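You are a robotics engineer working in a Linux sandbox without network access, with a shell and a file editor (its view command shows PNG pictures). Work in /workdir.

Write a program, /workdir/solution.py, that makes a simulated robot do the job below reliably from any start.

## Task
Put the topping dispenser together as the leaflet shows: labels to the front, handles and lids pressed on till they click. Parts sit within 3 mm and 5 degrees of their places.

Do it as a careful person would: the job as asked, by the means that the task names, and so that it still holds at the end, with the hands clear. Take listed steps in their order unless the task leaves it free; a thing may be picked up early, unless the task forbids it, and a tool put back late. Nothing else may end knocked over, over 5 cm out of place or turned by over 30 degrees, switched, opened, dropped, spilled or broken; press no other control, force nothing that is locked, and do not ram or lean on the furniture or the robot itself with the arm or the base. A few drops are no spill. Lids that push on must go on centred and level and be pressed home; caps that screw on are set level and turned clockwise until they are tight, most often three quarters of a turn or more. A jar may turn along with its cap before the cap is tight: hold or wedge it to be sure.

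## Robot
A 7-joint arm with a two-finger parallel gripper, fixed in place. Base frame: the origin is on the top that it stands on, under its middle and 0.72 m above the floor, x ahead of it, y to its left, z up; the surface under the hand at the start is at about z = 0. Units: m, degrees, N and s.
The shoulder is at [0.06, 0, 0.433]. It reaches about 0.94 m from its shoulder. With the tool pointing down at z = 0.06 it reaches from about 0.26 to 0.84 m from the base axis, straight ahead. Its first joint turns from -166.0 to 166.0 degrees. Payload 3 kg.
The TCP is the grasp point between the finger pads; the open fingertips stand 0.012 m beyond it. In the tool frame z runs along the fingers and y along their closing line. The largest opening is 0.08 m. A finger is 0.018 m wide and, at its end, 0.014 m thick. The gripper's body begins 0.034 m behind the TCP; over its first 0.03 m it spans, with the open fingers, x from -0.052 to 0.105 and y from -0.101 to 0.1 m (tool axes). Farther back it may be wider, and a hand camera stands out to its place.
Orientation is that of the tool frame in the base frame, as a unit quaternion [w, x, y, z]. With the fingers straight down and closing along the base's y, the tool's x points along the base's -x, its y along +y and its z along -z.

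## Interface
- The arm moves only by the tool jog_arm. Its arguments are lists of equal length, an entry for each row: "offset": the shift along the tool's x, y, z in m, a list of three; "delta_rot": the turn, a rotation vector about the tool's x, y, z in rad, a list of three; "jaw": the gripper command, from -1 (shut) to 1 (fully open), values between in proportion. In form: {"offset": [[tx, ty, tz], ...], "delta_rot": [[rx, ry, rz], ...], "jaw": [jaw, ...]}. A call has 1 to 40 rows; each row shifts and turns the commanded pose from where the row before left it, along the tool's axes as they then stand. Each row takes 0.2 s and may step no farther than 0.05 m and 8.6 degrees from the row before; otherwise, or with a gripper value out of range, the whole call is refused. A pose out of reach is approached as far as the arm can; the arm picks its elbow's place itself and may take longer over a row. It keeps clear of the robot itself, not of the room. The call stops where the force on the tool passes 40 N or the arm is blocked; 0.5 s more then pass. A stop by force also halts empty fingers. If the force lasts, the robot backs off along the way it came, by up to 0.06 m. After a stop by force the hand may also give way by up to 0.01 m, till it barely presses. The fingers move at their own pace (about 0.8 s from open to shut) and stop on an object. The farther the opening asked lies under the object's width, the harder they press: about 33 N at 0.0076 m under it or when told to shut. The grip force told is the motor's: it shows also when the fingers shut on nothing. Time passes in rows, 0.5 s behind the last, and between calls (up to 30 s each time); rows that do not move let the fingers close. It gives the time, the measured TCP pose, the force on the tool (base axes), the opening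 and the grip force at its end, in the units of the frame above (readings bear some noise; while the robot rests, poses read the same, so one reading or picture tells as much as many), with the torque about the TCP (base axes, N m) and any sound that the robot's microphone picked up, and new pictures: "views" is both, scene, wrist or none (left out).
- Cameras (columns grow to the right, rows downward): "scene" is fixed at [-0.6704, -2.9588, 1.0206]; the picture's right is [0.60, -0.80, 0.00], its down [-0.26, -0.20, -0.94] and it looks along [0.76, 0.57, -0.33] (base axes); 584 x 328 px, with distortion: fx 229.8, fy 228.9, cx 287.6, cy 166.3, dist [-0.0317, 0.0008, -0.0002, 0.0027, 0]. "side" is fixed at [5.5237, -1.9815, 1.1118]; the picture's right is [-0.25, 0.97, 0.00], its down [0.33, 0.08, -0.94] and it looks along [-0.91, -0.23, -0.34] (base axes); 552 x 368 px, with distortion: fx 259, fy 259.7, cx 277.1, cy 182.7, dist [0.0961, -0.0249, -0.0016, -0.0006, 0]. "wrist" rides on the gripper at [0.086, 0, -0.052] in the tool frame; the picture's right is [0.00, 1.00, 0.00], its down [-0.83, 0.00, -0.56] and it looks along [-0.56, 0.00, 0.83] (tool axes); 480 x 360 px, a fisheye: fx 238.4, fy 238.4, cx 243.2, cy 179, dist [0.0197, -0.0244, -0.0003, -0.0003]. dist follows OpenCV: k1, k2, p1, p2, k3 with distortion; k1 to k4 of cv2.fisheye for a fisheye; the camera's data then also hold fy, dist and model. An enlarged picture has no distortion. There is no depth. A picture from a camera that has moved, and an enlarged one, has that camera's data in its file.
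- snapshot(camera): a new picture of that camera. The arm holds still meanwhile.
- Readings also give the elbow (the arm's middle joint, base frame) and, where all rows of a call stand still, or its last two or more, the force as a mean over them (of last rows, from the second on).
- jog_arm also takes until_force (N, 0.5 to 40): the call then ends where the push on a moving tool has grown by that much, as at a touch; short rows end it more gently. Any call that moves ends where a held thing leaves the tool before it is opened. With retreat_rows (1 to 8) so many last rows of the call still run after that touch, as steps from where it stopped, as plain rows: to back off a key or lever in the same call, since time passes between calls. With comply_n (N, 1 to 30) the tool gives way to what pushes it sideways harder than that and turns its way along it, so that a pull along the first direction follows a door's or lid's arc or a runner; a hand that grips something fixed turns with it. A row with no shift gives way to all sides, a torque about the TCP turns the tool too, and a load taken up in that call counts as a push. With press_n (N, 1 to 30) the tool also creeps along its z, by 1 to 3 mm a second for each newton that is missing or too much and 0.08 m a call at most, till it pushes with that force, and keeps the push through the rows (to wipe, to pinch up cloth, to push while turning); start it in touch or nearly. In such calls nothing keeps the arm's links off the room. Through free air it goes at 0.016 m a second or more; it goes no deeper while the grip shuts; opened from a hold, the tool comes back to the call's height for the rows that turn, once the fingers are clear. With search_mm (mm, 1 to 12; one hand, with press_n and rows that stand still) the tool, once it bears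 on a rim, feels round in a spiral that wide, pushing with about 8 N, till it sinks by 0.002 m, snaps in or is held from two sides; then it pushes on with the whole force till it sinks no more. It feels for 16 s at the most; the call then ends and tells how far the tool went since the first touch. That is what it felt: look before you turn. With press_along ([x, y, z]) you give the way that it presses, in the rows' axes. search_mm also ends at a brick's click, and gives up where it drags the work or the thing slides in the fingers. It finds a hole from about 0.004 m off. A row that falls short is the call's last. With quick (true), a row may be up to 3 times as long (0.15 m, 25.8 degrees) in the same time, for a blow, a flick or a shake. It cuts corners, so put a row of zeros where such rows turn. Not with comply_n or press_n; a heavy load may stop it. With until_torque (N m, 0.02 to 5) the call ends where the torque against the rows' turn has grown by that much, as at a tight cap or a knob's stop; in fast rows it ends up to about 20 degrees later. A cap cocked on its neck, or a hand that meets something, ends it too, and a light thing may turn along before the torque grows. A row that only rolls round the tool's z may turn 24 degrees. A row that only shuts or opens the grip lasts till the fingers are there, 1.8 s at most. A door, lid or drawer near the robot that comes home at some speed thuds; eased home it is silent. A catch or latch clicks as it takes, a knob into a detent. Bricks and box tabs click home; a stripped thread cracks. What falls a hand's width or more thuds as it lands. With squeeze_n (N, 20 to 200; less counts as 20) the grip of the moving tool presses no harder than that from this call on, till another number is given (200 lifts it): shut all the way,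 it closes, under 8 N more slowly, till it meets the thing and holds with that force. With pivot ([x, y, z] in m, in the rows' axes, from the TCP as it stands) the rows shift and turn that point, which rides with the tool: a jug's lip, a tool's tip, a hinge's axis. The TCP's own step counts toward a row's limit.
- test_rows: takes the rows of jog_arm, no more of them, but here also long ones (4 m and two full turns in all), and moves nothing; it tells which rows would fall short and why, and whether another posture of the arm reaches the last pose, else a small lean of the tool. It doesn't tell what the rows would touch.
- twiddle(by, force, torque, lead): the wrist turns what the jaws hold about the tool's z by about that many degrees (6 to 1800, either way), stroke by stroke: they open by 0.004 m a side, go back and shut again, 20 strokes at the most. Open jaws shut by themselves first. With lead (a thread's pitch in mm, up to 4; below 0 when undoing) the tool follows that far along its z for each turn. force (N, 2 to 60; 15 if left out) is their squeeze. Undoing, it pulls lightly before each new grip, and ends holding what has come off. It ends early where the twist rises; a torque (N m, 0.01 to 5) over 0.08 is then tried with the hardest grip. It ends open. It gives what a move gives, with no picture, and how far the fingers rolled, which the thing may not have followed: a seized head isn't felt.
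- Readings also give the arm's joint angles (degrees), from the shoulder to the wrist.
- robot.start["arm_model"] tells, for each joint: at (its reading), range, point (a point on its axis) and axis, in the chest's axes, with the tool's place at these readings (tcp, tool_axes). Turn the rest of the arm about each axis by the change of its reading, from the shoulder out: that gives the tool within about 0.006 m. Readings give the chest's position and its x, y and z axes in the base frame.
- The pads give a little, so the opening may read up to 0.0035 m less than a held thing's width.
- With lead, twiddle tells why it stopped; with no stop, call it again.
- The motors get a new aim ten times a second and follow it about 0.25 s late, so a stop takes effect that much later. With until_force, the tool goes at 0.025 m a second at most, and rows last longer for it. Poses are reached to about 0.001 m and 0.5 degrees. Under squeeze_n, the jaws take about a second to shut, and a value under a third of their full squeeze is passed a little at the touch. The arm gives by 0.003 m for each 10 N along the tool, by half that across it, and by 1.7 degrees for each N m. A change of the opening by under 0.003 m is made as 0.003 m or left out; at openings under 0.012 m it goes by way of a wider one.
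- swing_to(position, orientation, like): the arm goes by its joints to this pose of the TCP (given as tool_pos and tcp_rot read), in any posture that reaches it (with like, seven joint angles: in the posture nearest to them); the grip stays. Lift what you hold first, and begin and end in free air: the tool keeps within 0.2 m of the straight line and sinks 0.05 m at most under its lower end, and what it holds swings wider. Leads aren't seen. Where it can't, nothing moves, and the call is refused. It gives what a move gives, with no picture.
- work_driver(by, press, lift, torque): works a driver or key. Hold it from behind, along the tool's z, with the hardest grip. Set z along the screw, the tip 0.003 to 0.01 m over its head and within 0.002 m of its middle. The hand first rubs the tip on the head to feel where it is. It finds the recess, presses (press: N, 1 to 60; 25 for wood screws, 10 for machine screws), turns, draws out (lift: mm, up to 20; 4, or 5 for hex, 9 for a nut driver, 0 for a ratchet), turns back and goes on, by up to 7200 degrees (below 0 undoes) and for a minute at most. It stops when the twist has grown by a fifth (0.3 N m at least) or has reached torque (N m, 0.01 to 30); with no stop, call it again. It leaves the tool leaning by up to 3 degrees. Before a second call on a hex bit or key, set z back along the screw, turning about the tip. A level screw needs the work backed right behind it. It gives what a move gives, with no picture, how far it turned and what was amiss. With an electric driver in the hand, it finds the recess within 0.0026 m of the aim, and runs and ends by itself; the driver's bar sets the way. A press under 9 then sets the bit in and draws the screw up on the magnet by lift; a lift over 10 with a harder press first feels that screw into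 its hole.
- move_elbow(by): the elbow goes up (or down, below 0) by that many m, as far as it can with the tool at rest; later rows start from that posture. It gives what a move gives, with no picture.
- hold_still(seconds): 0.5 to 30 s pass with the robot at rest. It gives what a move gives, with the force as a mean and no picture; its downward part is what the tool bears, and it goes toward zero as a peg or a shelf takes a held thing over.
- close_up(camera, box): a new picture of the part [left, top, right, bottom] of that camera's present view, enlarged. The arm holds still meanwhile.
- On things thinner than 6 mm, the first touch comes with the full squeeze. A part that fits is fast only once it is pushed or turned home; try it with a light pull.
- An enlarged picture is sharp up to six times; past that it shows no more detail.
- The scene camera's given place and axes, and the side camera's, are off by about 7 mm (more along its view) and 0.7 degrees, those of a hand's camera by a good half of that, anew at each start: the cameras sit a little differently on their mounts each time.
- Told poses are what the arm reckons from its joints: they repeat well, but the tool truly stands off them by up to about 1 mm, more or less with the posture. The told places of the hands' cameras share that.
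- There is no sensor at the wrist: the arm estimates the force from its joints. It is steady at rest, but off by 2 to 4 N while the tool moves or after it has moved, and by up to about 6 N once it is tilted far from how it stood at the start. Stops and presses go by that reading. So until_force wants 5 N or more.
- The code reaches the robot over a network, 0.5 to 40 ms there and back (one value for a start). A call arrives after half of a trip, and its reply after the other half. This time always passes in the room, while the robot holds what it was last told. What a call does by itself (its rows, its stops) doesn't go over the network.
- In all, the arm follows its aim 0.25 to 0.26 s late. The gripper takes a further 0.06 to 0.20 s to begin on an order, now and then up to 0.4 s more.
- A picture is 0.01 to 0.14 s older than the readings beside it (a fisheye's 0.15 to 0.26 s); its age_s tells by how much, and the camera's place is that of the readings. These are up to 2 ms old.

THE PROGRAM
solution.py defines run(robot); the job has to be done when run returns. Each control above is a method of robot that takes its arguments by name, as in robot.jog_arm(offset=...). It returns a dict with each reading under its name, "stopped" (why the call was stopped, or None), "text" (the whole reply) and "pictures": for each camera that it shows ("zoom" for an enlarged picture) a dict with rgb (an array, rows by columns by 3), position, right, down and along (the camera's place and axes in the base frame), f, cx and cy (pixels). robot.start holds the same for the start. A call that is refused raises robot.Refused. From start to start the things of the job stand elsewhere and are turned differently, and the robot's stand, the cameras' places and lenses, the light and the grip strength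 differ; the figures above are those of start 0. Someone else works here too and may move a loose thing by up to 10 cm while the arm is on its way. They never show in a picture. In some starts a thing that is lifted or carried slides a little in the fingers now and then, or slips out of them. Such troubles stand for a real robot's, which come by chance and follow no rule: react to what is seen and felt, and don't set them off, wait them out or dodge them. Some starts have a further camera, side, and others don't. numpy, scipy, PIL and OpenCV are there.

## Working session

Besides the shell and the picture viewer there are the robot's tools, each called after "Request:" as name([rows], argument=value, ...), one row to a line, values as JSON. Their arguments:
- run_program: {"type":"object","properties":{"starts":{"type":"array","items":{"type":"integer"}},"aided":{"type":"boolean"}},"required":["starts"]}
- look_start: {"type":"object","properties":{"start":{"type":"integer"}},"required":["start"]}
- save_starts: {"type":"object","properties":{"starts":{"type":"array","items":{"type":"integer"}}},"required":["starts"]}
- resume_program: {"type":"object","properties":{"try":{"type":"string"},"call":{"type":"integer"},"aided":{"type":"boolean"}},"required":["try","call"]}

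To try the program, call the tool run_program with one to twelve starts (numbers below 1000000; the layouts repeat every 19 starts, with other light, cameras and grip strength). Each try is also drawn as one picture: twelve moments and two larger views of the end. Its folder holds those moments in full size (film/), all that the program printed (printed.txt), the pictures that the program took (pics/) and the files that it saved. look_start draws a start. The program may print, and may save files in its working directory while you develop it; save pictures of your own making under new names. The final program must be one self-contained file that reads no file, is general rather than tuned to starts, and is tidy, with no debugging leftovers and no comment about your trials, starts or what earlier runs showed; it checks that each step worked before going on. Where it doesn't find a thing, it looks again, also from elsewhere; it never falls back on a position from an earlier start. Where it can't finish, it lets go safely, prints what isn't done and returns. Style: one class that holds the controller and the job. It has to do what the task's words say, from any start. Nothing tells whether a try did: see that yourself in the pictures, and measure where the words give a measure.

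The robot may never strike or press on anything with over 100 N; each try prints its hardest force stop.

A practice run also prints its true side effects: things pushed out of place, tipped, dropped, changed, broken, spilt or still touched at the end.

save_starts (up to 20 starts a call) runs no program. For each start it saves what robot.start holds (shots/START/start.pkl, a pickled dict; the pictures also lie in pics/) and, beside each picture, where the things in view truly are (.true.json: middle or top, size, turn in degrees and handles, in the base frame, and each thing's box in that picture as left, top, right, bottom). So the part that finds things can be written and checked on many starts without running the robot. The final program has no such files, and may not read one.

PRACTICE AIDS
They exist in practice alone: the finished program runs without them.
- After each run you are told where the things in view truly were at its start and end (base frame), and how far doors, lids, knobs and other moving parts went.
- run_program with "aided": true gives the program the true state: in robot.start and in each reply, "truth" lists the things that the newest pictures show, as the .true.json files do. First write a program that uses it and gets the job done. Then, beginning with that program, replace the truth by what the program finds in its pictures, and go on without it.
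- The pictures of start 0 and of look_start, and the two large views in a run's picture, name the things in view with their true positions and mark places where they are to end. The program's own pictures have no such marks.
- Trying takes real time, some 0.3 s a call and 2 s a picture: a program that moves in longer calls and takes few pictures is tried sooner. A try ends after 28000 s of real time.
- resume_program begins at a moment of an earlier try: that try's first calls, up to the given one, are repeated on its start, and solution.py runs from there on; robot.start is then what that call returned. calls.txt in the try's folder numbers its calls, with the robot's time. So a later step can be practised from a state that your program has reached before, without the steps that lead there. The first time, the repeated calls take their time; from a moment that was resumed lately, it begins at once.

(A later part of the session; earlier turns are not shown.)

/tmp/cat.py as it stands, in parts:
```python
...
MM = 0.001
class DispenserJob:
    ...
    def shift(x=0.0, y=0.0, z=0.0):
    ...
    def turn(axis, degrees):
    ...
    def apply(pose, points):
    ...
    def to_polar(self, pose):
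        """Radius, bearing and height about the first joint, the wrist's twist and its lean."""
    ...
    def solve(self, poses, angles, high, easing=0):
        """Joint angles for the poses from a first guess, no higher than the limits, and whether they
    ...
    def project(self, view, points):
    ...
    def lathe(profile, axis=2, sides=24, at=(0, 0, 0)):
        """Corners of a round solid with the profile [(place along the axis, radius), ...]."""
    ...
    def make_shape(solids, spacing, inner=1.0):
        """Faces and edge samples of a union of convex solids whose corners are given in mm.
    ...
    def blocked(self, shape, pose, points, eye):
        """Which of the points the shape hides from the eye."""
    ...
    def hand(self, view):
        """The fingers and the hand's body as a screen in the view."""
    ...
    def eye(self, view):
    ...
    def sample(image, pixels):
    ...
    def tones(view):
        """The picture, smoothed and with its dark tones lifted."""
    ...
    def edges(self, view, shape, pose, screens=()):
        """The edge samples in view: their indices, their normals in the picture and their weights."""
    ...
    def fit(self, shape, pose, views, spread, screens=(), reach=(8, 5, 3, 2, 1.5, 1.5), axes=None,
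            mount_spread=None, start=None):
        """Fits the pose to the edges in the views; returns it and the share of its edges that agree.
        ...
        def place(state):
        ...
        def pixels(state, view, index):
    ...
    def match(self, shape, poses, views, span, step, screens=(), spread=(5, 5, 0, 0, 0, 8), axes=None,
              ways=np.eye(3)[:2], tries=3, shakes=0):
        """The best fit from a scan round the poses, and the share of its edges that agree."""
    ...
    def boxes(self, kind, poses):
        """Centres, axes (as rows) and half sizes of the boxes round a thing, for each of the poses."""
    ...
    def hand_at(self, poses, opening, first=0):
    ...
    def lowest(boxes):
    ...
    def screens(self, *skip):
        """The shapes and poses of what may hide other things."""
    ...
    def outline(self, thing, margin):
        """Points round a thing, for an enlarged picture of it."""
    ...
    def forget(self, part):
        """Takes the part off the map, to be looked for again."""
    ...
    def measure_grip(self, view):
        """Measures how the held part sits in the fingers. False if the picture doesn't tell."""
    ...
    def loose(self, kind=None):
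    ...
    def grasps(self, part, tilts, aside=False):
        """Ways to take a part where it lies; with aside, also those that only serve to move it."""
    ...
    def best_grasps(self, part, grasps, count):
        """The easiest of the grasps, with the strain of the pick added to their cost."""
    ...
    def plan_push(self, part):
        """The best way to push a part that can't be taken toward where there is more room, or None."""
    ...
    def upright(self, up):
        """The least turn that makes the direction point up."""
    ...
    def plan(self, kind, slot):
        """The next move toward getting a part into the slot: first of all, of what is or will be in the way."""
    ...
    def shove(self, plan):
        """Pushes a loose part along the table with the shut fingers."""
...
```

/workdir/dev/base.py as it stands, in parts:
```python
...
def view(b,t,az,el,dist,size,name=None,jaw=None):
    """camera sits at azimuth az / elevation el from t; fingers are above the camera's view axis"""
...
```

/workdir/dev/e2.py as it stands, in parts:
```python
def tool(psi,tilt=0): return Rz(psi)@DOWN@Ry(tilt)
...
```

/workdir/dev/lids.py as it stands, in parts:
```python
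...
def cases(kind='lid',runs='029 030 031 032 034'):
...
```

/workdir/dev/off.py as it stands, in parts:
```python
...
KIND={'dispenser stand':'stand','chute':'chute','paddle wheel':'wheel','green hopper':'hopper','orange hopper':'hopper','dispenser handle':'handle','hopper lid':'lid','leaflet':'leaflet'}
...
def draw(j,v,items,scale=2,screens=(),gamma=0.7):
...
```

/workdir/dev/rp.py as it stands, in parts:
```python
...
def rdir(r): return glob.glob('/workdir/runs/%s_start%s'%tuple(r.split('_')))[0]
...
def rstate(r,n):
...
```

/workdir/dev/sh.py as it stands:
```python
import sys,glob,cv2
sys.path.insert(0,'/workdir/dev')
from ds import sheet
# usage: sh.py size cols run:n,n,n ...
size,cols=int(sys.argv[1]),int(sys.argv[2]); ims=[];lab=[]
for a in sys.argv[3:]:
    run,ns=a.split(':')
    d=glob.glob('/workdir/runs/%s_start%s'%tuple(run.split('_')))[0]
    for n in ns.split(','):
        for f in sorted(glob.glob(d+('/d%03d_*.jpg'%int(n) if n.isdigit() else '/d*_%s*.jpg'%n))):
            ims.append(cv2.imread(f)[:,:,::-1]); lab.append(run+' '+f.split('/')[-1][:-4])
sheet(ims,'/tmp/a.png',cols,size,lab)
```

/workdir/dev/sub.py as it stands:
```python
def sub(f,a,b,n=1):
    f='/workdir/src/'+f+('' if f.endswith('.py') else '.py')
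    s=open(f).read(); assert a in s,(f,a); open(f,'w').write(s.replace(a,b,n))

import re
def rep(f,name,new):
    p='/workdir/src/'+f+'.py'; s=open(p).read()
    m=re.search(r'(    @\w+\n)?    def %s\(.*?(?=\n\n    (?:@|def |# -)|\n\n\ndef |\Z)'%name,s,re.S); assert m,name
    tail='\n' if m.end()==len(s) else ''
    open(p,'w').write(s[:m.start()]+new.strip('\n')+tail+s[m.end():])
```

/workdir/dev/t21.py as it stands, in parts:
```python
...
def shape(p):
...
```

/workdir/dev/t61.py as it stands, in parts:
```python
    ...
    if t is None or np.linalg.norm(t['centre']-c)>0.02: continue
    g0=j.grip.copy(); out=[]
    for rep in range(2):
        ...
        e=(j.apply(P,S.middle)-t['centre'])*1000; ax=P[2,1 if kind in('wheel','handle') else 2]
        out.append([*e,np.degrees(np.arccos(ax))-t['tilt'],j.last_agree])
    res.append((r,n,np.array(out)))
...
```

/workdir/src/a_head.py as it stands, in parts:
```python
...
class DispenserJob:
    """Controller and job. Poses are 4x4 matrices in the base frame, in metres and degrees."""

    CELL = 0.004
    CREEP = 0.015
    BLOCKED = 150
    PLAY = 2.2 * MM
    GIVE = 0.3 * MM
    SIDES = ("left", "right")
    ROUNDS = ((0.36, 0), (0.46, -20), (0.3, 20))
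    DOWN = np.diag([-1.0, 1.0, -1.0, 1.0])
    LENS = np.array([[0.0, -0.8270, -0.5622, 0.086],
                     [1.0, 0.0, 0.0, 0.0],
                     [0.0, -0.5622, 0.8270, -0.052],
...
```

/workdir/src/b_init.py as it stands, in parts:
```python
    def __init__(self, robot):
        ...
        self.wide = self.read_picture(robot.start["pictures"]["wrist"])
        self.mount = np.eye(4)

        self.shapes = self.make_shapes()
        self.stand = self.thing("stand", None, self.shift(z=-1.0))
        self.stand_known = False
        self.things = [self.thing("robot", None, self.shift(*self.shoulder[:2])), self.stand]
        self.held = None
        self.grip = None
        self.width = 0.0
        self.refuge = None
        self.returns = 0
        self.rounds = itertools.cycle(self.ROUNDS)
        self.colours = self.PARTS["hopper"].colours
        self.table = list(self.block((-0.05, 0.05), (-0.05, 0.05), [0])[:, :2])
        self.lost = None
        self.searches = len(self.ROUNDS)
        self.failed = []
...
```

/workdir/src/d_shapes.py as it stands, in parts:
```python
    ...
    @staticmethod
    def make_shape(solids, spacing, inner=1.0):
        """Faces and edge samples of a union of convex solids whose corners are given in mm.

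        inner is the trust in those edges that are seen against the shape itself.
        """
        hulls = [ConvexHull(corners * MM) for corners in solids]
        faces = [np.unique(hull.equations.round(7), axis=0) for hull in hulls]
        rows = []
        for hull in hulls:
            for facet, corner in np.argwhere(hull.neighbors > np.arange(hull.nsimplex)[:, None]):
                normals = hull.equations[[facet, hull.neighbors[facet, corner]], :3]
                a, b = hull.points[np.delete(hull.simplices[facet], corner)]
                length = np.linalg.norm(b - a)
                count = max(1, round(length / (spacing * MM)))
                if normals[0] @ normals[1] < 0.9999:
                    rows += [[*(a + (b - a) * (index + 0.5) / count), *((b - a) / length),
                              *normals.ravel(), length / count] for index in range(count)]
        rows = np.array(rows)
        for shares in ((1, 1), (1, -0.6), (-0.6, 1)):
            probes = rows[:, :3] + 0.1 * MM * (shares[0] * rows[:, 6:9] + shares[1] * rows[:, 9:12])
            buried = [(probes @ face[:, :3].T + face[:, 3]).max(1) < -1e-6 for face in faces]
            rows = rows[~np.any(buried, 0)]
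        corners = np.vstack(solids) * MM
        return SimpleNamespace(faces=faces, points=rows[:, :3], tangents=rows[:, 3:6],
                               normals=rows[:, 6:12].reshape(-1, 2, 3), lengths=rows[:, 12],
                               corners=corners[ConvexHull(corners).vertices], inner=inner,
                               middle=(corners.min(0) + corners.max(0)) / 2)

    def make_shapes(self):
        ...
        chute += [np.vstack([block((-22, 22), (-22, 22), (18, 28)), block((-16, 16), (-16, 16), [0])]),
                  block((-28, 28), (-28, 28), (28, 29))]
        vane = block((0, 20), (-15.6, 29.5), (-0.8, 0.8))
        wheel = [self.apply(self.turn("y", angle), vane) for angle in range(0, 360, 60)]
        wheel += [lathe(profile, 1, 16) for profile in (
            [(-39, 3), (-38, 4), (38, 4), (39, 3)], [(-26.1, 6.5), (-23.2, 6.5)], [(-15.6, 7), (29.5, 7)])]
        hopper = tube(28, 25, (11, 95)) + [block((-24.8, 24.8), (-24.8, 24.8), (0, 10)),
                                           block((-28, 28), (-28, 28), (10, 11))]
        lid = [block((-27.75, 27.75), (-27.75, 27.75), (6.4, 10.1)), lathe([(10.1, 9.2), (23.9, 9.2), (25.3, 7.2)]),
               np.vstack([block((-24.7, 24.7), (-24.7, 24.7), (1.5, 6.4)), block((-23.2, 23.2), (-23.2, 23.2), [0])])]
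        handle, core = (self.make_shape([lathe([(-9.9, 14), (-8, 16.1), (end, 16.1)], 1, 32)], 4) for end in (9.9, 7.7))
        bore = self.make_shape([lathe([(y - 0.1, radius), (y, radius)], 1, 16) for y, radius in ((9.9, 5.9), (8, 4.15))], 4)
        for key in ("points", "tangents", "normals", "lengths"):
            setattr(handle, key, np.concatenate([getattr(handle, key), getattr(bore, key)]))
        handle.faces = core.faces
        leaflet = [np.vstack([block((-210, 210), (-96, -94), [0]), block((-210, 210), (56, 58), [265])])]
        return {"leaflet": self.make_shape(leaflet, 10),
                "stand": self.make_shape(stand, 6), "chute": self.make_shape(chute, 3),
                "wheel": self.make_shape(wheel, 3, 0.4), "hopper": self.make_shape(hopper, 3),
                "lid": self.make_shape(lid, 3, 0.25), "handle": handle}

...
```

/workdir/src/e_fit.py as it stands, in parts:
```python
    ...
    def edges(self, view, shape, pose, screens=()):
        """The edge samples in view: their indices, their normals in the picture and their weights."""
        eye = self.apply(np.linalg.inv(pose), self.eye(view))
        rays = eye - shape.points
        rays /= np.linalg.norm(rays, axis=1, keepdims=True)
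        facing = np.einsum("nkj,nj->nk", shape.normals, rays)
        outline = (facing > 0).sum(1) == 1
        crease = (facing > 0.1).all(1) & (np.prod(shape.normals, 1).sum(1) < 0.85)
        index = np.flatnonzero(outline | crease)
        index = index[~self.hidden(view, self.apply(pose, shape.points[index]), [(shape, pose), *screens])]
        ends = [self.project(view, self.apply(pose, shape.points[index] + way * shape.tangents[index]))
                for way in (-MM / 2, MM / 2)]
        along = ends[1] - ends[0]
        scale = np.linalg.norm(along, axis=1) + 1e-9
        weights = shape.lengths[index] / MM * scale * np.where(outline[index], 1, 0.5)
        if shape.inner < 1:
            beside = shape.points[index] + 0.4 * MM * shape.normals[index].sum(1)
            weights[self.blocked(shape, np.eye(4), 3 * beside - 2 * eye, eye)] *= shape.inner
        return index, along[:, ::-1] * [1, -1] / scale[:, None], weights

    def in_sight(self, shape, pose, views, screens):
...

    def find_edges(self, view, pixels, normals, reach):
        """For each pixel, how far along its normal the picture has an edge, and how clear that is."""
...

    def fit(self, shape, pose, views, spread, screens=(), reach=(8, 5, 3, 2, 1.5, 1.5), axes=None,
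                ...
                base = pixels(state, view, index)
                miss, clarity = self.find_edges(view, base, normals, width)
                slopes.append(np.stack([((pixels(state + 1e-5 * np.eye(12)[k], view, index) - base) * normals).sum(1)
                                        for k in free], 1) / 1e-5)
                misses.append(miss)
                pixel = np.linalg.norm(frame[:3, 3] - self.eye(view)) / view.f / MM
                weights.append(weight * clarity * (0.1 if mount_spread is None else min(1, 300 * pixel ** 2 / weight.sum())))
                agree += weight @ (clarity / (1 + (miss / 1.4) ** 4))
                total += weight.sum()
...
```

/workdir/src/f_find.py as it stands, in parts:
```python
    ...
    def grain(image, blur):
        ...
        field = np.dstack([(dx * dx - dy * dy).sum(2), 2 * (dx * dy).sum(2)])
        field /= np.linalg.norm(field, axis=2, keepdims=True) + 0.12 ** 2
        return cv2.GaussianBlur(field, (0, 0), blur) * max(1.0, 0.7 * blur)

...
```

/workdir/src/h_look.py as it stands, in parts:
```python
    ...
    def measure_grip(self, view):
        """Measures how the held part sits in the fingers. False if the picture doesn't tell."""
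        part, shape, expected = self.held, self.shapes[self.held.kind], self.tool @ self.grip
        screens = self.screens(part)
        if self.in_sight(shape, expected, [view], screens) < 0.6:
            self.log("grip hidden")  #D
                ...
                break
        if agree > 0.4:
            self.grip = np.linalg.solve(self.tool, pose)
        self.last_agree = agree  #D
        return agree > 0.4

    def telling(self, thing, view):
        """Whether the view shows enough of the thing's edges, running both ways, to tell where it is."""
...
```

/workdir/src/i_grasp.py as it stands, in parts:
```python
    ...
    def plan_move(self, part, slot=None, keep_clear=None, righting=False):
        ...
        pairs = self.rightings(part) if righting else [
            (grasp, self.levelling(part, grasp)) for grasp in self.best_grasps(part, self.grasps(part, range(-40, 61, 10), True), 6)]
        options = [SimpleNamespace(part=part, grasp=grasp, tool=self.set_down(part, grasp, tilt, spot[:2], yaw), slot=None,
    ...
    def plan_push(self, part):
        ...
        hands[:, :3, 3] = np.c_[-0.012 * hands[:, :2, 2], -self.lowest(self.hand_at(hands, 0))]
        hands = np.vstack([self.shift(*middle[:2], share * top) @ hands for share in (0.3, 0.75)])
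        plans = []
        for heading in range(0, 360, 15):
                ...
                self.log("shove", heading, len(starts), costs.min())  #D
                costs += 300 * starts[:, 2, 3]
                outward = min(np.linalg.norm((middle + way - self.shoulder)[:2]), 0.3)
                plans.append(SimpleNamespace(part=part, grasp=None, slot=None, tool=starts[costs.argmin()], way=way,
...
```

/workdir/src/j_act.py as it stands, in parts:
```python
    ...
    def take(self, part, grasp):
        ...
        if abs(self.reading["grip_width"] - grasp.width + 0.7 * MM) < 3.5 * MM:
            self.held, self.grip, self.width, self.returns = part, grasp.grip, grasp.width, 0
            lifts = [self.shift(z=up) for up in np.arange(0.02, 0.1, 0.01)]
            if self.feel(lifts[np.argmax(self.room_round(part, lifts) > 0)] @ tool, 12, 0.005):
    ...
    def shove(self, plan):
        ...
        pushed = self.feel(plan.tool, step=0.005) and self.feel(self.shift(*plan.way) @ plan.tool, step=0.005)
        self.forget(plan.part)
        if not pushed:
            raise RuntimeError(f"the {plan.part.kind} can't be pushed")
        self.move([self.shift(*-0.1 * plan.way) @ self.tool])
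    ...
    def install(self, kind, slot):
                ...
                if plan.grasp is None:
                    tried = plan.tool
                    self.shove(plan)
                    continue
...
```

```bash
cd /workdir/dev; python3 - <<'E'
from sub import *
rep('e_fit','find_edges','''
    def find_edges(self, view, pixels, normals, reach, broad=0):
        """For each pixel, how far along its normal the picture has an edge, and how clear that is.

        Where broad is given, the two sides have to differ that many pixels from the edge too, so that no line passes for it.
        """
        steps = np.arange(-np.ceil(1.5 * reach) - 2, np.ceil(1.5 * reach) + 3)
        line = pixels[:, None] + steps[:, None] * normals[:, None]
        side = (normals[:, ::-1] * [1, -1])[:, None]
        profile = sum(self.sample(self.tones(view), line + way * side) for way in (-2, 0, 2)) / 3
        slope = np.linalg.norm(profile[:, 2:] - profile[:, :-2], axis=2)
        before, middle, after = slope[:, :-2], slope[:, 1:-1], slope[:, 2:]
        places = steps[2:-2] + 0.5 * (before - after) / np.minimum(before - 2 * middle + after, -1e-9)
        clarity = np.where((middle >= before) & (middle > after), middle ** 2 / (middle ** 2 + 0.04 ** 2), 0)
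        if np.any(broad):
            first, second = (self.sample(self.tones(view), line[:, 2:-2] + way * (broad * normals.T).T[:, None]) for way in (-1, 1))
            contrast = ((first - second) ** 2).sum(2)
            clarity *= np.where(broad[:, None] > 0, contrast / (contrast + self.K1 ** 2), 1)
        best = np.argmax(clarity * middle ** 0.25 * np.exp(-0.5 * np.minimum((places / reach) ** 2, 50)), 1)
        rows = np.arange(len(pixels))
        return np.where(clarity[rows, best] > 0, places[rows, best], 0), clarity[rows, best]
''')
sub('e_fit','''        if shape.inner < 1:
            beside = shape.points[index] + 0.4 * MM * shape.normals[index].sum(1)
            weights[self.blocked(shape, np.eye(4), 3 * beside - 2 * eye, eye)] *= shape.inner
        return index, along[:, ::-1] * [1, -1] / scale[:, None], weights
''','''        self.rim = np.zeros(len(index))
        if shape.inner < 1:
            beside = shape.points[index] + 0.4 * MM * shape.normals[index].sum(1)
            inner = self.blocked(shape, np.eye(4), 3 * beside - 2 * eye, eye)
            weights[inner] *= shape.inner
            self.rim = ~inner * (shape is self.shapes["lid"])
        return index, along[:, ::-1] * [1, -1] / scale[:, None], weights
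''')
sub('e_fit','''                miss, clarity = self.find_edges(view, base, normals, width)
''','''                pixel = np.linalg.norm(frame[:3, 3] - self.eye(view)) / view.f / MM
                miss, clarity = self.find_edges(view, base, normals, width, self.rim * max(1.5, self.K2 / pixel))
''')
sub('e_fit','''                misses.append(miss)
                pixel = np.linalg.norm(frame[:3, 3] - self.eye(view)) / view.f / MM
''','''                misses.append(miss)
''')
sub('a_head','    CELL = 0.004\n','    CELL = 0.004\n    K1, K2 = 0.12, 1.6\n')
E
time bash t61.sh lid; X="j.shapes['lid'].inner=0.6" bash t61.sh lid
```

```text
105 agree 0.74 min 0.37 dif>1: 13 xy rms 1.38 >3: 7 z rms 0.88 tilt rms 1.60 >2.5: 21
[('031_31', 87), ('032_19', 109), ('032_21', 87), ('034_38', 134), ('034_40', 69), ('034_40', 74), ('034_42', 74), ('034_45', 67), ('034_45', 72), ('034_45', 74), ('029_9', 65), ('034_38', 135), ('034_40', 70), ('034_40', 75), ('034_44', 74), ('034_45', 68), ('034_45', 73), ('034_45', 75)]
105 agree 0.70 min 0.48 dif>1: 11 xy rms 1.22 >3: 2 z rms 0.74 tilt rms 1.47 >2.5: 23
[('032_19', 109), ('032_21', 87), ('034_38', 134), ('034_40', 69), ('034_40', 74), ('034_42', 74), ('034_45', 67), ('034_45', 72), ('034_45', 74), ('034_45', 76), ('032_19', 110), ('032_21', 88), ('034_38', 135), ('034_40', 70), ('034_40', 75), ('034_45', 73), ('034_45', 75), ('034_48', 60)]
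real	3m11.924s
user	6m16.238s
sys	0m0.778s
```

```bash
cd /workdir/dev; export OMP_NUM_THREADS=1; cat > t62.py <<'E'
from lids import *
import os
ims=[]
for a in sys.argv[1:]:
    r,n=a.split(':'); j,v,d=rstate(r,int(n)); exec(os.environ.get('X','')); kind=j.held.kind; S=j.shapes[kind]; j.measure_grip(v); P=j.tool@j.grip; c=j.apply(P,S.middle)
    t=min((t for t in d['truth'] if KIND.get(t['name'])==kind),key=lambda t:np.linalg.norm(t['centre']-c))
    print(a,round(j.last_agree,2),((c-t['centre'])@j.tool[:3,:3]*1000).round(1),'tilt',np.degrees(np.arccos(P[2,2])).round(1),t['tilt'],'up in tool',(P[:3,2]@j.tool[:3,:3]).round(3),(j.tool[2,:3]).round(3))
    im=draw(j,v,[(S,P)],2,gamma=0.55); p=2*j.project(v,j.apply(P,S.corners)); lo=np.maximum(p.min(0)-25,0).astype(int); hi=(p.max(0)+35).astype(int)
    ims.append(cv2.resize(im[lo[1]:hi[1],lo[0]:hi[0]][::-1,::-1,::-1],(500,420),interpolation=cv2.INTER_AREA))
cv2.imwrite('/tmp/a.png',np.vstack([np.hstack(ims[k:k+3]) for k in range(0,len(ims),3)]))
E
X="j.shapes['lid'].inner=0.6" python3 t62.py 032_19:109 034_40:74 034_45:67 034_45:72 034_38:134 034_42:74
```

```text
032_19:109 0.74 [0.5 0.1 0.8] tilt 0.8 0 up in tool [ 0.34 -0.01 -0.94] [ 0.34  0.   -0.94]
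034_40:74 0.62 [ 1.5 -1.4  0.3] tilt 0.5 0 up in tool [ 0.   -0.01 -1.  ] [-0. -0. -1.]
034_45:67 0.76 [0.8 0.7 0.5] tilt 0.9 1 up in tool [ 0.16 -0.01 -0.99] [ 0.17 -0.   -0.98]
034_45:72 0.65 [-0.1  2.   0.3] tilt 5.7 0 up in tool [ 0.1  -0.01 -0.99] [ 0. -0. -1.]
034_38:134 0.63 [ 2.7  0.5 -0.4] tilt 3.4 0 up in tool [-0.06 -0.   -1.  ] [ 0.  0. -1.]
034_42:74 0.7 [-0.7  0.5  0.6] tilt 0.6 0 up in tool [ 0.18 -0.   -0.98] [ 0.17  0.   -0.98]
```

View /tmp/a.png

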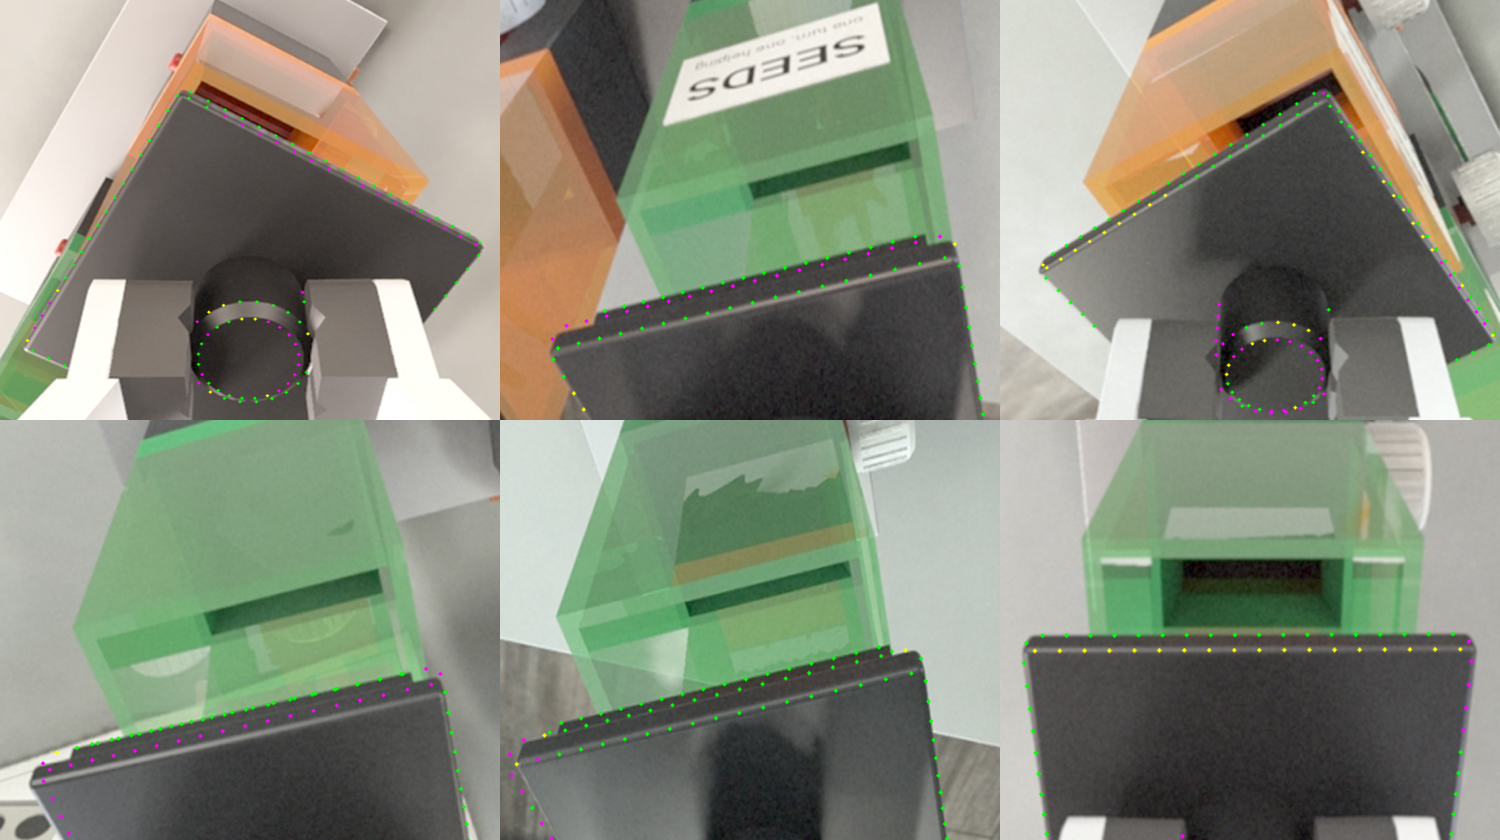

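```bash
cd /workdir/dev; export OMP_NUM_THREADS=1; cat > t63.py <<'E'
from lids import *
data=[]
for r,n in cases():
    j,v,d=rstate(r,n); P=d['items'][0][1]; S=j.shapes['lid']; c=j.apply(P,S.middle)
    t=min((t for t in d['truth'] if KIND.get(t['name'])=='lid'),key=lambda t:np.linalg.norm(t['centre']-c))
    if t['tilt']==0 and np.linalg.norm(t['centre']-c)<0.004:
        L=j.shift(*c)@j.turn('z',np.degrees(np.arctan2(P[1,0],P[0,0])))@j.shift(*-S.middle); data.append((j,v,L,r,n))
print(len(data))
def shape(j,p):
    b,l=j.block,j.lathe; h,z0,z1,g,ch,zb,kr,kz,kt,kr2=p
    return j.make_shape([b((-h,h),(-h,h),(z0,z1)),l([(z1,kr),(kz,kr),(kt,kr2)]),np.vstack([b((-g,g),(-g,g),(zb+ch,z0)),b((ch-g,g-ch),(ch-g,g-ch),[zb])])],3,0.6)
def resid(p):
    S=shape(data[0][0],p); rows=[]
    for i,(j,v,L,r,n) in enumerate(data):
        j.shapes['lid']=S; P,a=j.fit(S,L,[v],(2,2,2,0.2,0.2,2),j.screens(j.held),(5,3,2,2,1.5)); data[i]=(j,v,P,r,n)
        idx,nn,w=j.edges(v,S,P,j.hand(v)); px=j.project(v,j.apply(P,S.points[idx])); m,c=j.find_edges(v,px,nn,4)
        out=S.normals[idx].sum(1); q=j.project(v,j.apply(P,S.points[idx]+0.0005*out))-px; sg=np.sign((q*nn).sum(1))
        pix=np.linalg.norm(j.apply(P,S.middle)-j.eye(v))/v.f*1000; eye=j.apply(np.linalg.inv(P),j.eye(v)); near=(S.points[idx][:,:2]*eye[:2]).sum(1)>0
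        rows+=list(zip(S.points[idx][:,2]*1000,np.abs(S.tangents[idx][:,2]),near,j.rim,m*sg*pix,c,[a]*len(idx)))
    a=np.array(rows,float); print('agree',a[:,6].mean().round(3))
    for z in np.unique(a[a[:,1]<0.1,0].round(1)):
        for near in (0,1):
          for rim in (0,1):
            s=a[(abs(a[:,0]-z)<0.06)&(a[:,1]<0.1)&(a[:,2]==near)&(a[:,3]==rim)]
            if len(s)>30: print('z',z,'near' if near else 'far','rim' if rim else 'in',len(s),'clar %.2f'%s[:,5].mean(),np.percentile(s[s[:,5]>0.4,4],[15,50,85]).round(2) if (s[:,5]>0.4).any() else '')
for a in sys.argv[1:]: resid(eval(a))
E
python3 t63.py "27.75,6.4,10.1,24.7,1.5,0,9.2,23.9,25.3,7.2"
```

```text
64
agree 0.686
z 0.0 near rim 45 clar 0.99 [-0.03 -0.01  0.01]
z 1.5 near rim 402 clar 0.98 [-0.03  0.    0.04]
z 6.4 far rim 82 clar 0.98 [-0.08 -0.01  0.1 ]
z 6.4 near in 201 clar 0.88 [-0.52  0.87  1.05]
z 6.4 near rim 1517 clar 0.97 [-0.07  0.    0.1 ]
z 10.1 far in 36 clar 0.98 [-0.52  0.25  0.97]
z 10.1 far rim 767 clar 0.96 [-0.06  0.    0.17]
z 10.1 near in 1555 clar 0.92 [-0.43 -0.03  0.31]
z 10.1 near rim 586 clar 0.97 [-0.07 -0.    0.04]
z 23.9 far in 246 clar 0.82 [-0.72 -0.4  -0.12]
z 23.9 far rim 107 clar 0.95 [-0.48 -0.16  0.39]
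z 23.9 near in 565 clar 0.71 [-0.08  0.2   0.48]
z 25.3 far in 351 clar 0.82 [-0.05  0.23  0.84]
z 25.3 far rim 295 clar 0.94 [-0.02  0.09  0.43]
z 25.3 near in 763 clar 0.83 [-0.68 -0.43  0.35]
```

```bash
cd /workdir/dev; export OMP_NUM_THREADS=1; python3 - <<'E'
from sub import *
sub('d_shapes','lathe([(10.1, 9.2), (23.9, 9.2), (25.3, 7.2)])','lathe([(10.1, 9.2), (23.7, 9.2), (25.7, 7.2)])')
sub('d_shapes','"lid": self.make_shape(lid, 3, 0.25)','"lid": self.make_shape(lid, 3, 0.6)')
sub('h_look','''        if agree > 0.4:
            self.grip = np.linalg.solve(self.tool, pose)
''','''        if part.kind == "lid":
            pose, agree = self.untipped(pose, agree, view, pivot)
        if agree > 0.4:
            self.grip = np.linalg.solve(self.tool, pose)
''')
sub('h_look','''    def telling(self''','''    def untipped(self, pose, agree, view, pivot):
        """A picture hardly tells how the held lid tips: it is taken to hang as it was grasped, unless that fits much worse."""
        shape, screens, spread = self.shapes["lid"], self.screens(self.held), (3, 1.5, 3, 0.5, 0, 4)
        middle = pose @ self.shift(*shape.middle)
        start = middle @ np.linalg.inv(self.upright(np.linalg.solve(pose, self.tool @ self.first_grip)[:3, 2])) @ self.shift(*-shape.middle)
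        level, near = self.match(shape, [start], [view], 0.005, MM, screens, spread, pivot, pivot[:3, [0, 2]].T, 1, 8)
        self.log("untipped", agree, near, self.delta(pose, level, self.tool))  #D
        return (level, near) if near > agree - self.K3 else (pose, agree)

    def telling(self''')
sub('a_head','K1, K2 = 0.12, 1.6','K1, K2, K3 = 0.12, 1.6, 0.08')
sub('j_act','''            self.held, self.grip, self.width, self.returns = part, grasp.grip, grasp.width, 0
''','''            self.held, self.width, self.returns = part, grasp.width, 0
            self.grip = self.first_grip = grasp.grip
''')
sub('b_init','''        self.grip = None
''','''        self.grip = self.first_grip = None
''')
s=open('t61.py').read()
s=s.replace("    g0=j.grip.copy()","    m=max(int(f.split('/')[-1][1:4]) for f in glob.glob(rdir(r)+'/d*_take_%s.jpg'%kind) if int(f.split('/')[-1][1:4])<n); j.first_grip=np.linalg.inv(rstate(r,m)[1].tool)\n    LG=[]; j.log=lambda *a:LG.append(a) if a[0]=='untipped' else 0\n    g0=j.grip.copy()")
s=s.replace("j.last_agree])","j.last_agree,LG[-1][1]-LG[-1][2] if LG else 0,t['tilt']])")
open('t61.py','w').write(s)
s=open('t61.sh').read().replace("\nF\n","\nprint([(r,n,x[:,5].round(2).tolist(),x[0,6]) for r,n,x in res if x[:,5].max()>0.05 or x[0,6]>2])\nF\n"); open('t61.sh','w').write(s)
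E
grep -n "Job\.\(delta\|truth\|show\)" off.py rp.py t10.py | head -3; time bash t61.sh lid | sed 's/np.float64//g'
```

```text
off.py:30:Job.delta=lambda *a,**k:0; Job.truth=lambda *a,**k:0; Job.show=lambda *a,**k:0
105 agree 0.69 min 0.46 dif>1: 4 xy rms 1.15 >3: 2 z rms 0.61 tilt rms 0.55 >2.5: 0
[('031_31', 92), ('034_45', 73)]
[('029_5', 79, [0.05, 0.06], (0.0)), ('031_31', 92, [0.06, 0.06], (0.0)), ('031_33', 96, [0.11, 0.14], (2.0)), ('031_33', 101, [0.07, 0.07], (0.0)), ('032_21', 87, [0.05, 0.08], (0.0)), ('034_38', 134, [0.05, 0.06], (0.0)), ('034_42', 76, [0.1, 0.09], (1.0)), ('034_45', 74, [-0.03, -0.0], (8.0)), ('029_5', 80, [0.06, 0.04], (1.0)), ('030_36', 114, [0.08, 0.05], (0.0)), ('031_31', 88, [0.07, 0.07], (0.0)), ('031_33', 102, [0.06, 0.06], (1.0)), ('032_21', 88, [0.03, 0.08], (1.0)), ('034_42', 77, [0.2, 0.19], (1.0)), ('034_44', 74, [0.02, 0.01], (4.0)), ('034_45', 73, [-0.03, 0.01], (6.0)), ('034_45', 75, [-0.0, 0.0], (8.0))]
real	3m31.730s
user	6m56.267s
sys	0m1.267s
```

```bash
cd /workdir/dev; export OMP_NUM_THREADS=1; python3 - <<'E'
from sub import *
sub('e_fit','''        self.rim = np.zeros(len(index))
        if shape.inner < 1:
            beside = shape.points[index] + 0.4 * MM * shape.normals[index].sum(1)
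            inner = self.blocked(shape, np.eye(4), 3 * beside - 2 * eye, eye)
            weights[inner] *= shape.inner
            self.rim = ~inner * (shape is self.shapes["lid"])
        return index, along[:, ::-1] * [1, -1] / scale[:, None], weights
''','''        if shape.inner < 1:
            weights[self.backed(view, shape, pose, index)] *= shape.inner
        return index, along[:, ::-1] * [1, -1] / scale[:, None], weights

    def backed(self, view, shape, pose, index):
        """Which of the edge samples are seen against the shape itself."""
        eye = self.apply(np.linalg.inv(pose), self.eye(view))
        beside = shape.points[index] + 0.4 * MM * shape.normals[index].sum(1)
        return self.blocked(shape, np.eye(4), 3 * beside - 2 * eye, eye)
''')
sub('e_fit','''                miss, clarity = self.find_edges(view, base, normals, width, self.rim * max(1.5, self.K2 / pixel))
''','''                broad = shape.glossy and ~self.backed(view, shape, place(state), index) * max(1.5, 1.6 / pixel)
                miss, clarity = self.find_edges(view, base, normals, width, broad)
''')
sub('e_fit','self.K1 ** 2','0.12 ** 2'); sub('h_look','self.K3','0.08'); sub('a_head','    K1, K2, K3 = 0.12, 1.6, 0.08\n','')
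sub('d_shapes','def make_shape(solids, spacing, inner=1.0):','def make_shape(solids, spacing, inner=1.0, glossy=False):')
sub('d_shapes','''seen against the shape itself.
''','''seen against the shape itself; a glossy
        shape has gleams that are not to be taken for its outline.
''')
sub('d_shapes','inner=inner,','inner=inner, glossy=glossy,')
sub('d_shapes','(lid, 3, 0.6)','(lid, 3, 0.5, True)')
E
cat > t64.py <<'E'
from rp import *
for name in ('study','take','seated'):
    out=[]
    for f in sorted(glob.glob('/workdir/runs/03[0-4]_start*/d*_%s_lid.jpg'%name)):
        j,v,d=rstate(f.split('/')[-2].replace('_start','_'),int(f.split('/')[-1][1:4])); P=d['items'][0][1]; S=j.shapes['lid']; c=j.apply(P,S.middle)
        if not any(KIND.get(t['name'])=='lid' and np.linalg.norm(t['centre']-c)<0.005 for t in d['truth']): continue
        j.things=[t for t in j.things if np.linalg.norm(t.pose[:3,3]-P[:3,3])>0.02]; row=[]
        for S.inner,S.glossy in ((0.25,False),(0.5,True)): row.append(j.fit(S,P,[v],(2,2,0.5,0,0,2),j.screens(),(3,2,1.5,1.5))[1])
        out.append(row)
    print(name,len(out),np.percentile(out,[0,3,10,50],axis=0).T.round(2).tolist())
E
python3 t64.py
```

```text
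study 74 [[0.55, 0.62, 0.76, 0.89], [0.44, 0.52, 0.65, 0.78]]
take 132 [[0.42, 0.59, 0.64, 0.8], [0.33, 0.41, 0.53, 0.67]]
seated 55 [[0.7, 0.71, 0.73, 0.89], [0.44, 0.53, 0.58, 0.77]]
```

```bash
cd /workdir/dev; X="S=j.shapes['lid'];S.inner=0.25;S.glossy=False" bash t61.sh lid | head -2;  X="S=j.shapes['lid'];S.inner=0.25" bash t61.sh lid | head -2
```

```text
105 agree 0.82 min 0.67 dif>1: 12 xy rms 1.56 >3: 18 z rms 0.74 tilt rms 0.65 >2.5: 1
[('034_44', 73), ('034_45', 67), ('034_45', 72), ('034_45', 76), ('029_6', 73), ('034_42', 75), ('034_45', 68), ('034_45', 73), ('034_45', 80)]
105 agree 0.73 min 0.46 dif>1: 9 xy rms 1.20 >3: 4 z rms 0.75 tilt rms 0.82 >2.5: 2
[('032_21', 87), ('034_45', 67), ('034_45', 72), ('029_3', 65), ('034_45', 68), ('034_45', 73)]
```

```bash
cd /workdir/dev; export OMP_NUM_THREADS=1; python3 - <<'E'
from sub import *
sub('d_shapes','"lid": self.make_shape(lid, 3, 0.5, True), "handle": handle}','"lid": self.make_shape(lid, 3, 0.25), "held lid": self.make_shape(lid, 3, 0.6, True), "handle": handle}')
sub('h_look','''        part, shape, expected = self.held, self.shapes[self.held.kind], self.tool @ self.grip
        screens = self.screens(part)
''','''        part, expected, screens = self.held, self.tool @ self.grip, self.screens(self.held)
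        shape = self.shapes["held lid" if part.kind == "lid" else part.kind]
''')
sub('h_look','shape, screens, spread = self.shapes["lid"], self.screens(self.held)','shape, screens, spread = self.shapes["held lid"], self.screens(self.held)')
E
grep -n "def untipped" -A9 ../src/h_look.py; EV=3 bash t61.sh lid | head -2; grep -v " pic wide\|hop True\|shove [0-9]" ../runs/034_start38/log.txt | awk '$2>=589 && $2<=815' | cut -c6-150 | head -40
```

```text
368:    def untipped(self, pose, agree, view, pivot):
369-        """A picture hardly tells how the held lid tips: it is taken to hang as it was grasped, unless that fits much worse."""
370-        shape, screens, spread = self.shapes["held lid"], self.screens(self.held), (3, 1.5, 3, 0.5, 0, 4)
371-        middle = pose @ self.shift(*shape.middle)
372-        start = middle @ np.linalg.inv(self.upright(np.linalg.solve(pose, self.tool @ self.first_grip)[:3, 2])) @ self.shift(*-shape.middle)
373-        level, near = self.match(shape, [start], [view], 0.005, MM, screens, spread, pivot, pivot[:3, [0, 2]].T, 1, 8)
374-        self.log("untipped", agree, near, self.delta(pose, level, self.tool))  #D
375-        return (level, near) if near > agree - 0.08 else (pose, agree)
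376-
377-    def telling(self, thing, view):
35 agree 0.68 min 0.46 dif>1: 2 xy rms 1.16 >3: 1 z rms 0.57 tilt rms 0.59 >2.5: 0
[('032_19', 109), ('034_45', 73)]
 589 DROPPED handle [0.449 -0.077 0.091] T[44.40 40.40 74.60] y64.9 t147
 607 still hopper 3 0.696
 607 still handle 3 0.799
 623 study handle 0.366
 623    pic 49
 632 leaning 0.267 0.698 [-3.20 -1.10 0.3 -129.40 -56.00 -83.80]
 632 study handle 0.598
 632    pic 50
 632 found handle white 0.666 [0.404 -0.116 0.017] T[-0.7 1.10 0.5] y-78.4 t147
 632 cramped ((handle inf inf))
 632 PLAN handle 1 hopper move 0 39.82 [0.434 -52.50 0.08 112.50 0 0]
 646 look hopper 0.847 [-0.3 -0.2 -0.2 0 0 -0] T[-0.3 0.7 -1.20] y90.3 t0
 646    pic 51
 656 look hopper 0.799 [-0.1 -0.3 -0.9 0 0 -0] T[-0.4 0.4 -1.40] y90.3 t0
 656    pic 52
 658 width 0.0562 [-1.40 -0.63 -1.13]
 660 creep (45 [10.00 10.00 10.00 10.00 12.00 14.00 14.00 14.00 14.00 10.00 10.00 10.00])
 672 grip hopper 0.791 [-0.4 0.3 1.00 0.1 -0.4 -0.1] 0.791 [-0.4 0.3 1.00 0.1 -0.4 -0.1] T[0.1 0.2 -1.10] y90.0 t0
 672    pic 53
 682   * None stopped in row 10: the force on the tool changed by as much as was asked; the commanded po [0.65 0.2 0.76]
 682 put hopper [-0 0.3 -0.4 -0.2 -0.1 -0.1] [0.65 0.2 0.76]
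 687 cramped ((handle inf inf))
 687 PLAN handle 1 handle move SHOVE -306.80 [0.351 -18.11 0.05 91.31 0 60.00]
 697 look handle 0.68 [0.3 -0.9 -0.9 -0.6 0.6 -2.30] T[-0.4 0.3 -0.4] y-80.4 t147
 697    pic 54
 725 still handle 1 0.782
 741 study handle 0.341
 741    pic 55
 749 leaning 0.246 0.781 [3.00 -1.40 -0.3 123.10 43.40 99.10]
 749 study handle 0.681
 749    pic 56
 749 found handle white 0.676 [0.404 -0.116 0.016] T[-0.9 0.9 -0.2] y68.3 t147
 749 cramped ((handle inf inf))
 749 PLAN handle 1 handle move SHOVE -311.36 [0.378 -18.70 0.05 61.90 0 60.00]
 762 look handle 0.751 [0.4 -0.8 -0.6 -0.3 -0.2 -0] T[-0.6 0.2 -0.9] y68.1 t147
 762    pic 57
 787 still handle 1 0.767
 802 study handle 0.361
 802    pic 58
 810 leaning 0.211 0.722 [-1.60 1.40 -0.6 111.80 5.10 107.50]
```

```bash
cd /workdir/dev; grep -v " pic wide\|hop True\|shove [0-9]" ../runs/034_start38/log.txt | awk '$2>=1030 && $2<=1200' | grep -E "PLAN|found|ERROR" | cut -c6-150 | head; python3 - <<'E'
from rp import *
j,v,d=rstate('034_38',54); P=d['items'][0][1]; print(np.linalg.solve(j.stand.pose,P).round(3))
E
python3 sh.py 450 2 034_38:54,55
```

```text
1035 found handle white 0.695 [0.404 -0.116 0.016] T[-0.6 0.9 0.2] y-23.2 t147
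1035 PLAN handle 1 handle move SHOVE -302.53 [0.351 -18.14 0.05 91.35 0 60.00]
1098 found handle white 0.674 [0.404 -0.116 0.016] T[-0.7 0.9 -0.1] y-74.9 t147
1098 PLAN handle 1 handle move 50 88.92 [0.436 -3.79 0.02 3.79 0 20.00]
1140 PLAN handle 1 handle move -25 112.96 [0.444 -3.87 0.02 -56.13 0 47.00]
1188 PLAN handle 1 handle fit 20 48.52 [0.265 -24.75 0.134 100.61 15.30 19.53]
[[ 0.85  0.   -0.53 -0.05]
 [-0.44 -0.55 -0.71 -0.07]
 [-0.29  0.84 -0.46  0.02]
 [ 0.    0.    0.    1.  ]]
```

View /tmp/a.png

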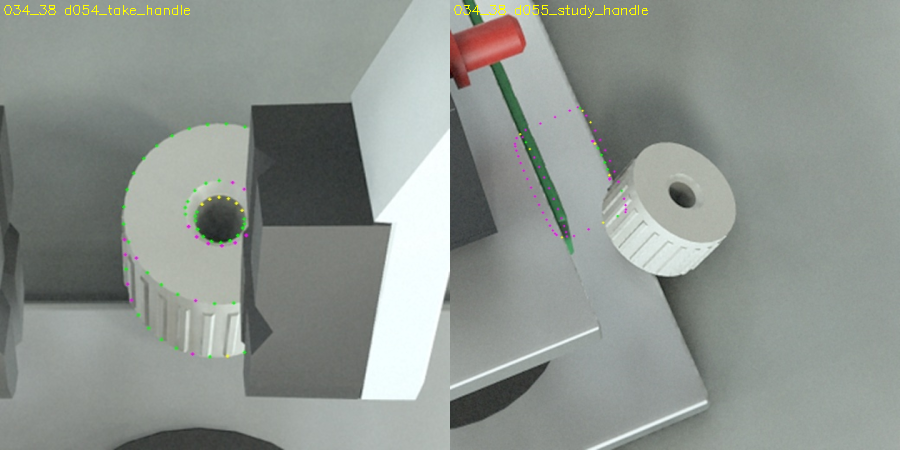

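```bash
cd /workdir/dev; export OMP_NUM_THREADS=1; python3 - <<'E'
from sub import *
sub('i_grasp','''        hands = np.vstack([self.shift(*middle[:2], share * top) @ hands for share in (0.3, 0.75)])
''','''        hands = np.vstack([self.shift(*middle[:2], max(2.5 * MM, share * top)) @ hands for share in (0, 0.3, 0.7)])
        hands = hands[self.lowest([boxes[:, :6] for boxes in self.hand_at(hands, 0)]) < 0.72 * top]
''')
sub('i_grasp','''                costs += 300 * starts[:, 2, 3]
''','''                costs += 300 * np.abs(starts[:, 2, 3] - 0.012 - 0.3 * top)
''')
sub('i_grasp','self.grasps(part, range(-40, 61, 10), True), 6)]','self.grasps(part, range(-45, 66, 5), True), 6)]')
sub('j_act','''        self.forget(plan.part)
        if not pushed:''','''        self.forget(plan.part)
        self.failed.append(plan.tool)
        if not pushed:''')
sub('j_act','''                    tried = plan.tool
                    self.shove(plan)''','''                    tried = plan.tool
                    self.shove(plan)''')
E
cat > t65.py <<'E'
from rp import *
j,v,d=rstate('034_38',54); j.held=None; part=min(j.loose('handle'),key=lambda t:np.linalg.norm(t.pose[:3,3]-d['items'][0][1][:3,3])); part.leaning=True
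j.table+=[rstate('034_38',13)[0].middle(t)[:2] for t in rstate('034_38',13)[0].loose()]+list(j.apply(j.stand.pose,j.shapes['stand'].corners)[:,:2])
P=part.pose
for a in range(0,90,11):
    part.pose=P@j.turn('y',a); t0=time.time(); g=j.best_grasps(part,j.grasps(part,range(-45,66,5),True),6); t1=time.time(); p=j.plan_push(part)
    print(a,[(x.tilt,round(x.cost)) for x in g],'%.1f'%(t1-t0),p and (j.to_polar(p.tool).round(3),round(p.cost)))
E
python3 t65.py; grep -n "def hand_boxes" -A12 ../src/d_shapes.py
```

```text
0 [] 0.1 (array([  0.32, -18.99,   0.04,  92.19,   0.  ,  60.  ]), -298)
11 [] 0.1 (array([  0.32, -18.99,   0.04,  92.19,   0.  ,  60.  ]), -297)
22 [] 0.1 (array([  0.33, -18.77,   0.04,  91.97,   0.  ,  60.  ]), -297)
33 [] 0.0 (array([  0.33, -18.77,   0.04,  91.97,   0.  ,  60.  ]), -296)
44 [] 0.1 (array([  0.33, -18.77,   0.04,  91.97,   0.  ,  60.  ]), -296)
55 [(50, 73)] 0.1 (array([  0.33, -18.77,   0.04,  91.97,   0.  ,  60.  ]), -296)
66 [] 0.1 (array([  0.32, -18.99,   0.04,  92.19,   0.  ,  60.  ]), -297)
77 [] 0.1 (array([  0.32, -18.99,   0.04,  92.19,   0.  ,  60.  ]), -297)
88 [] 0.1 (array([  0.32, -18.99,   0.04,  92.19,   0.  ,  60.  ]), -298)
100:    def hand_boxes(opening):
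101-        """The hand as boxes (x, y and z limits in mm, tool frame); the first six are its fingers."""
102-        gap = opening / MM / 2
103-        fingers = [((-half, half), sorted((side * gap, side * (gap + thick))), zs) for side in (-1, 1)
104-                   for half, thick, zs in ((9.5, 15, (-4.5, 12)), (10.5, 22, (-14, -4.5)), (11, 27, (-34, -14)))]
105-        return np.array(fingers + [
106-            ((-22, 22), (-101, 101), (-60, -34)), ((-32, 32), (-101, 101), (-110, -55)),
107-            ((-52, -28), (-25, 25), (-85, -40)), ((-48, 48), (-48, 48), (-260, -110)),
108-            ((30, 90), (-15, 15), (-110, -60)), ((68, 105), (-22, 22), (-75, -34))], float)
109-
110-    def hand(self, view):
111-        """The fingers and the hand's body as a screen in the view."""
112-        if not hasattr(view, "hand"):
```

```bash
cd /workdir; python3 - <<'E'
import glob,re
for f in sorted(glob.glob('runs/0[23]*_start*/log.txt')):
    r=f.split('/')[-2].replace('_start','_'); kind=None
    for l in open(f):
        w=l.split()
        if len(w)<4: continue
        if w[2]=='PLAN': kind=w[5]
        if w[2]=='width': t0=int(w[1]); n=None
        if w[2]=='creep' and w[3]!='None': n=w[3][1:]
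        if w[2]=='SABOTAGE': kind=None
        m=re.search(r'row (\d+): the held thing left',l)
        if m and kind and r>'028': print(r,kind,'row',m[1],'t',int(w[1])-t0,'path',n,end=' | ')
E
```

```text
029_1 handle row 9 t 11 path 36 | 029_18 wheel row 10 t 4 path 31 | 029_5 chute row 11 t 11 path 54 | 029_9 wheel row 6 t 6 path 35 | 030_29 chute row 12 t 5 path 40 | 030_29 wheel row 4 t 56 path 29 | 030_33 chute row 5 t 3 path 20 | 030_33 wheel row 4 t 4 path 34 | 031_26 wheel row 6 t 4 path 39 | 031_29 chute row 12 t 6 path 40 | 031_33 chute row 7 t 5 path 29 | 031_33 wheel row 9 t 5 path 34 | 031_33 handle row 12 t 9 path 37 | 032_20 handle row 12 t 5 path 40 | 032_24 chute row 12 t 11 path 55 | 032_25 chute row 5 t 3 path 26 | 034_38 wheel row 12 t 8 path 33 | 034_38 handle row 7 t 4 path 36 | 034_38 handle row 6 t 7 path 39 | 034_38 handle row 5 t 3 path 39 | 034_38 handle row 8 t 9 path 28 | 034_39 handle row 5 t 6 path 28 | 034_39 hopper row 12 t 11 path 39 | 034_39 hopper row 11 t 5 path 28 | 034_39 hopper row 11 t 11 path 37 | 034_42 handle row 4 t 14 path 50 | 034_43 lid row 5 t 6 path 52 | 034_49 handle row 10 t 14 path 49 | 
```

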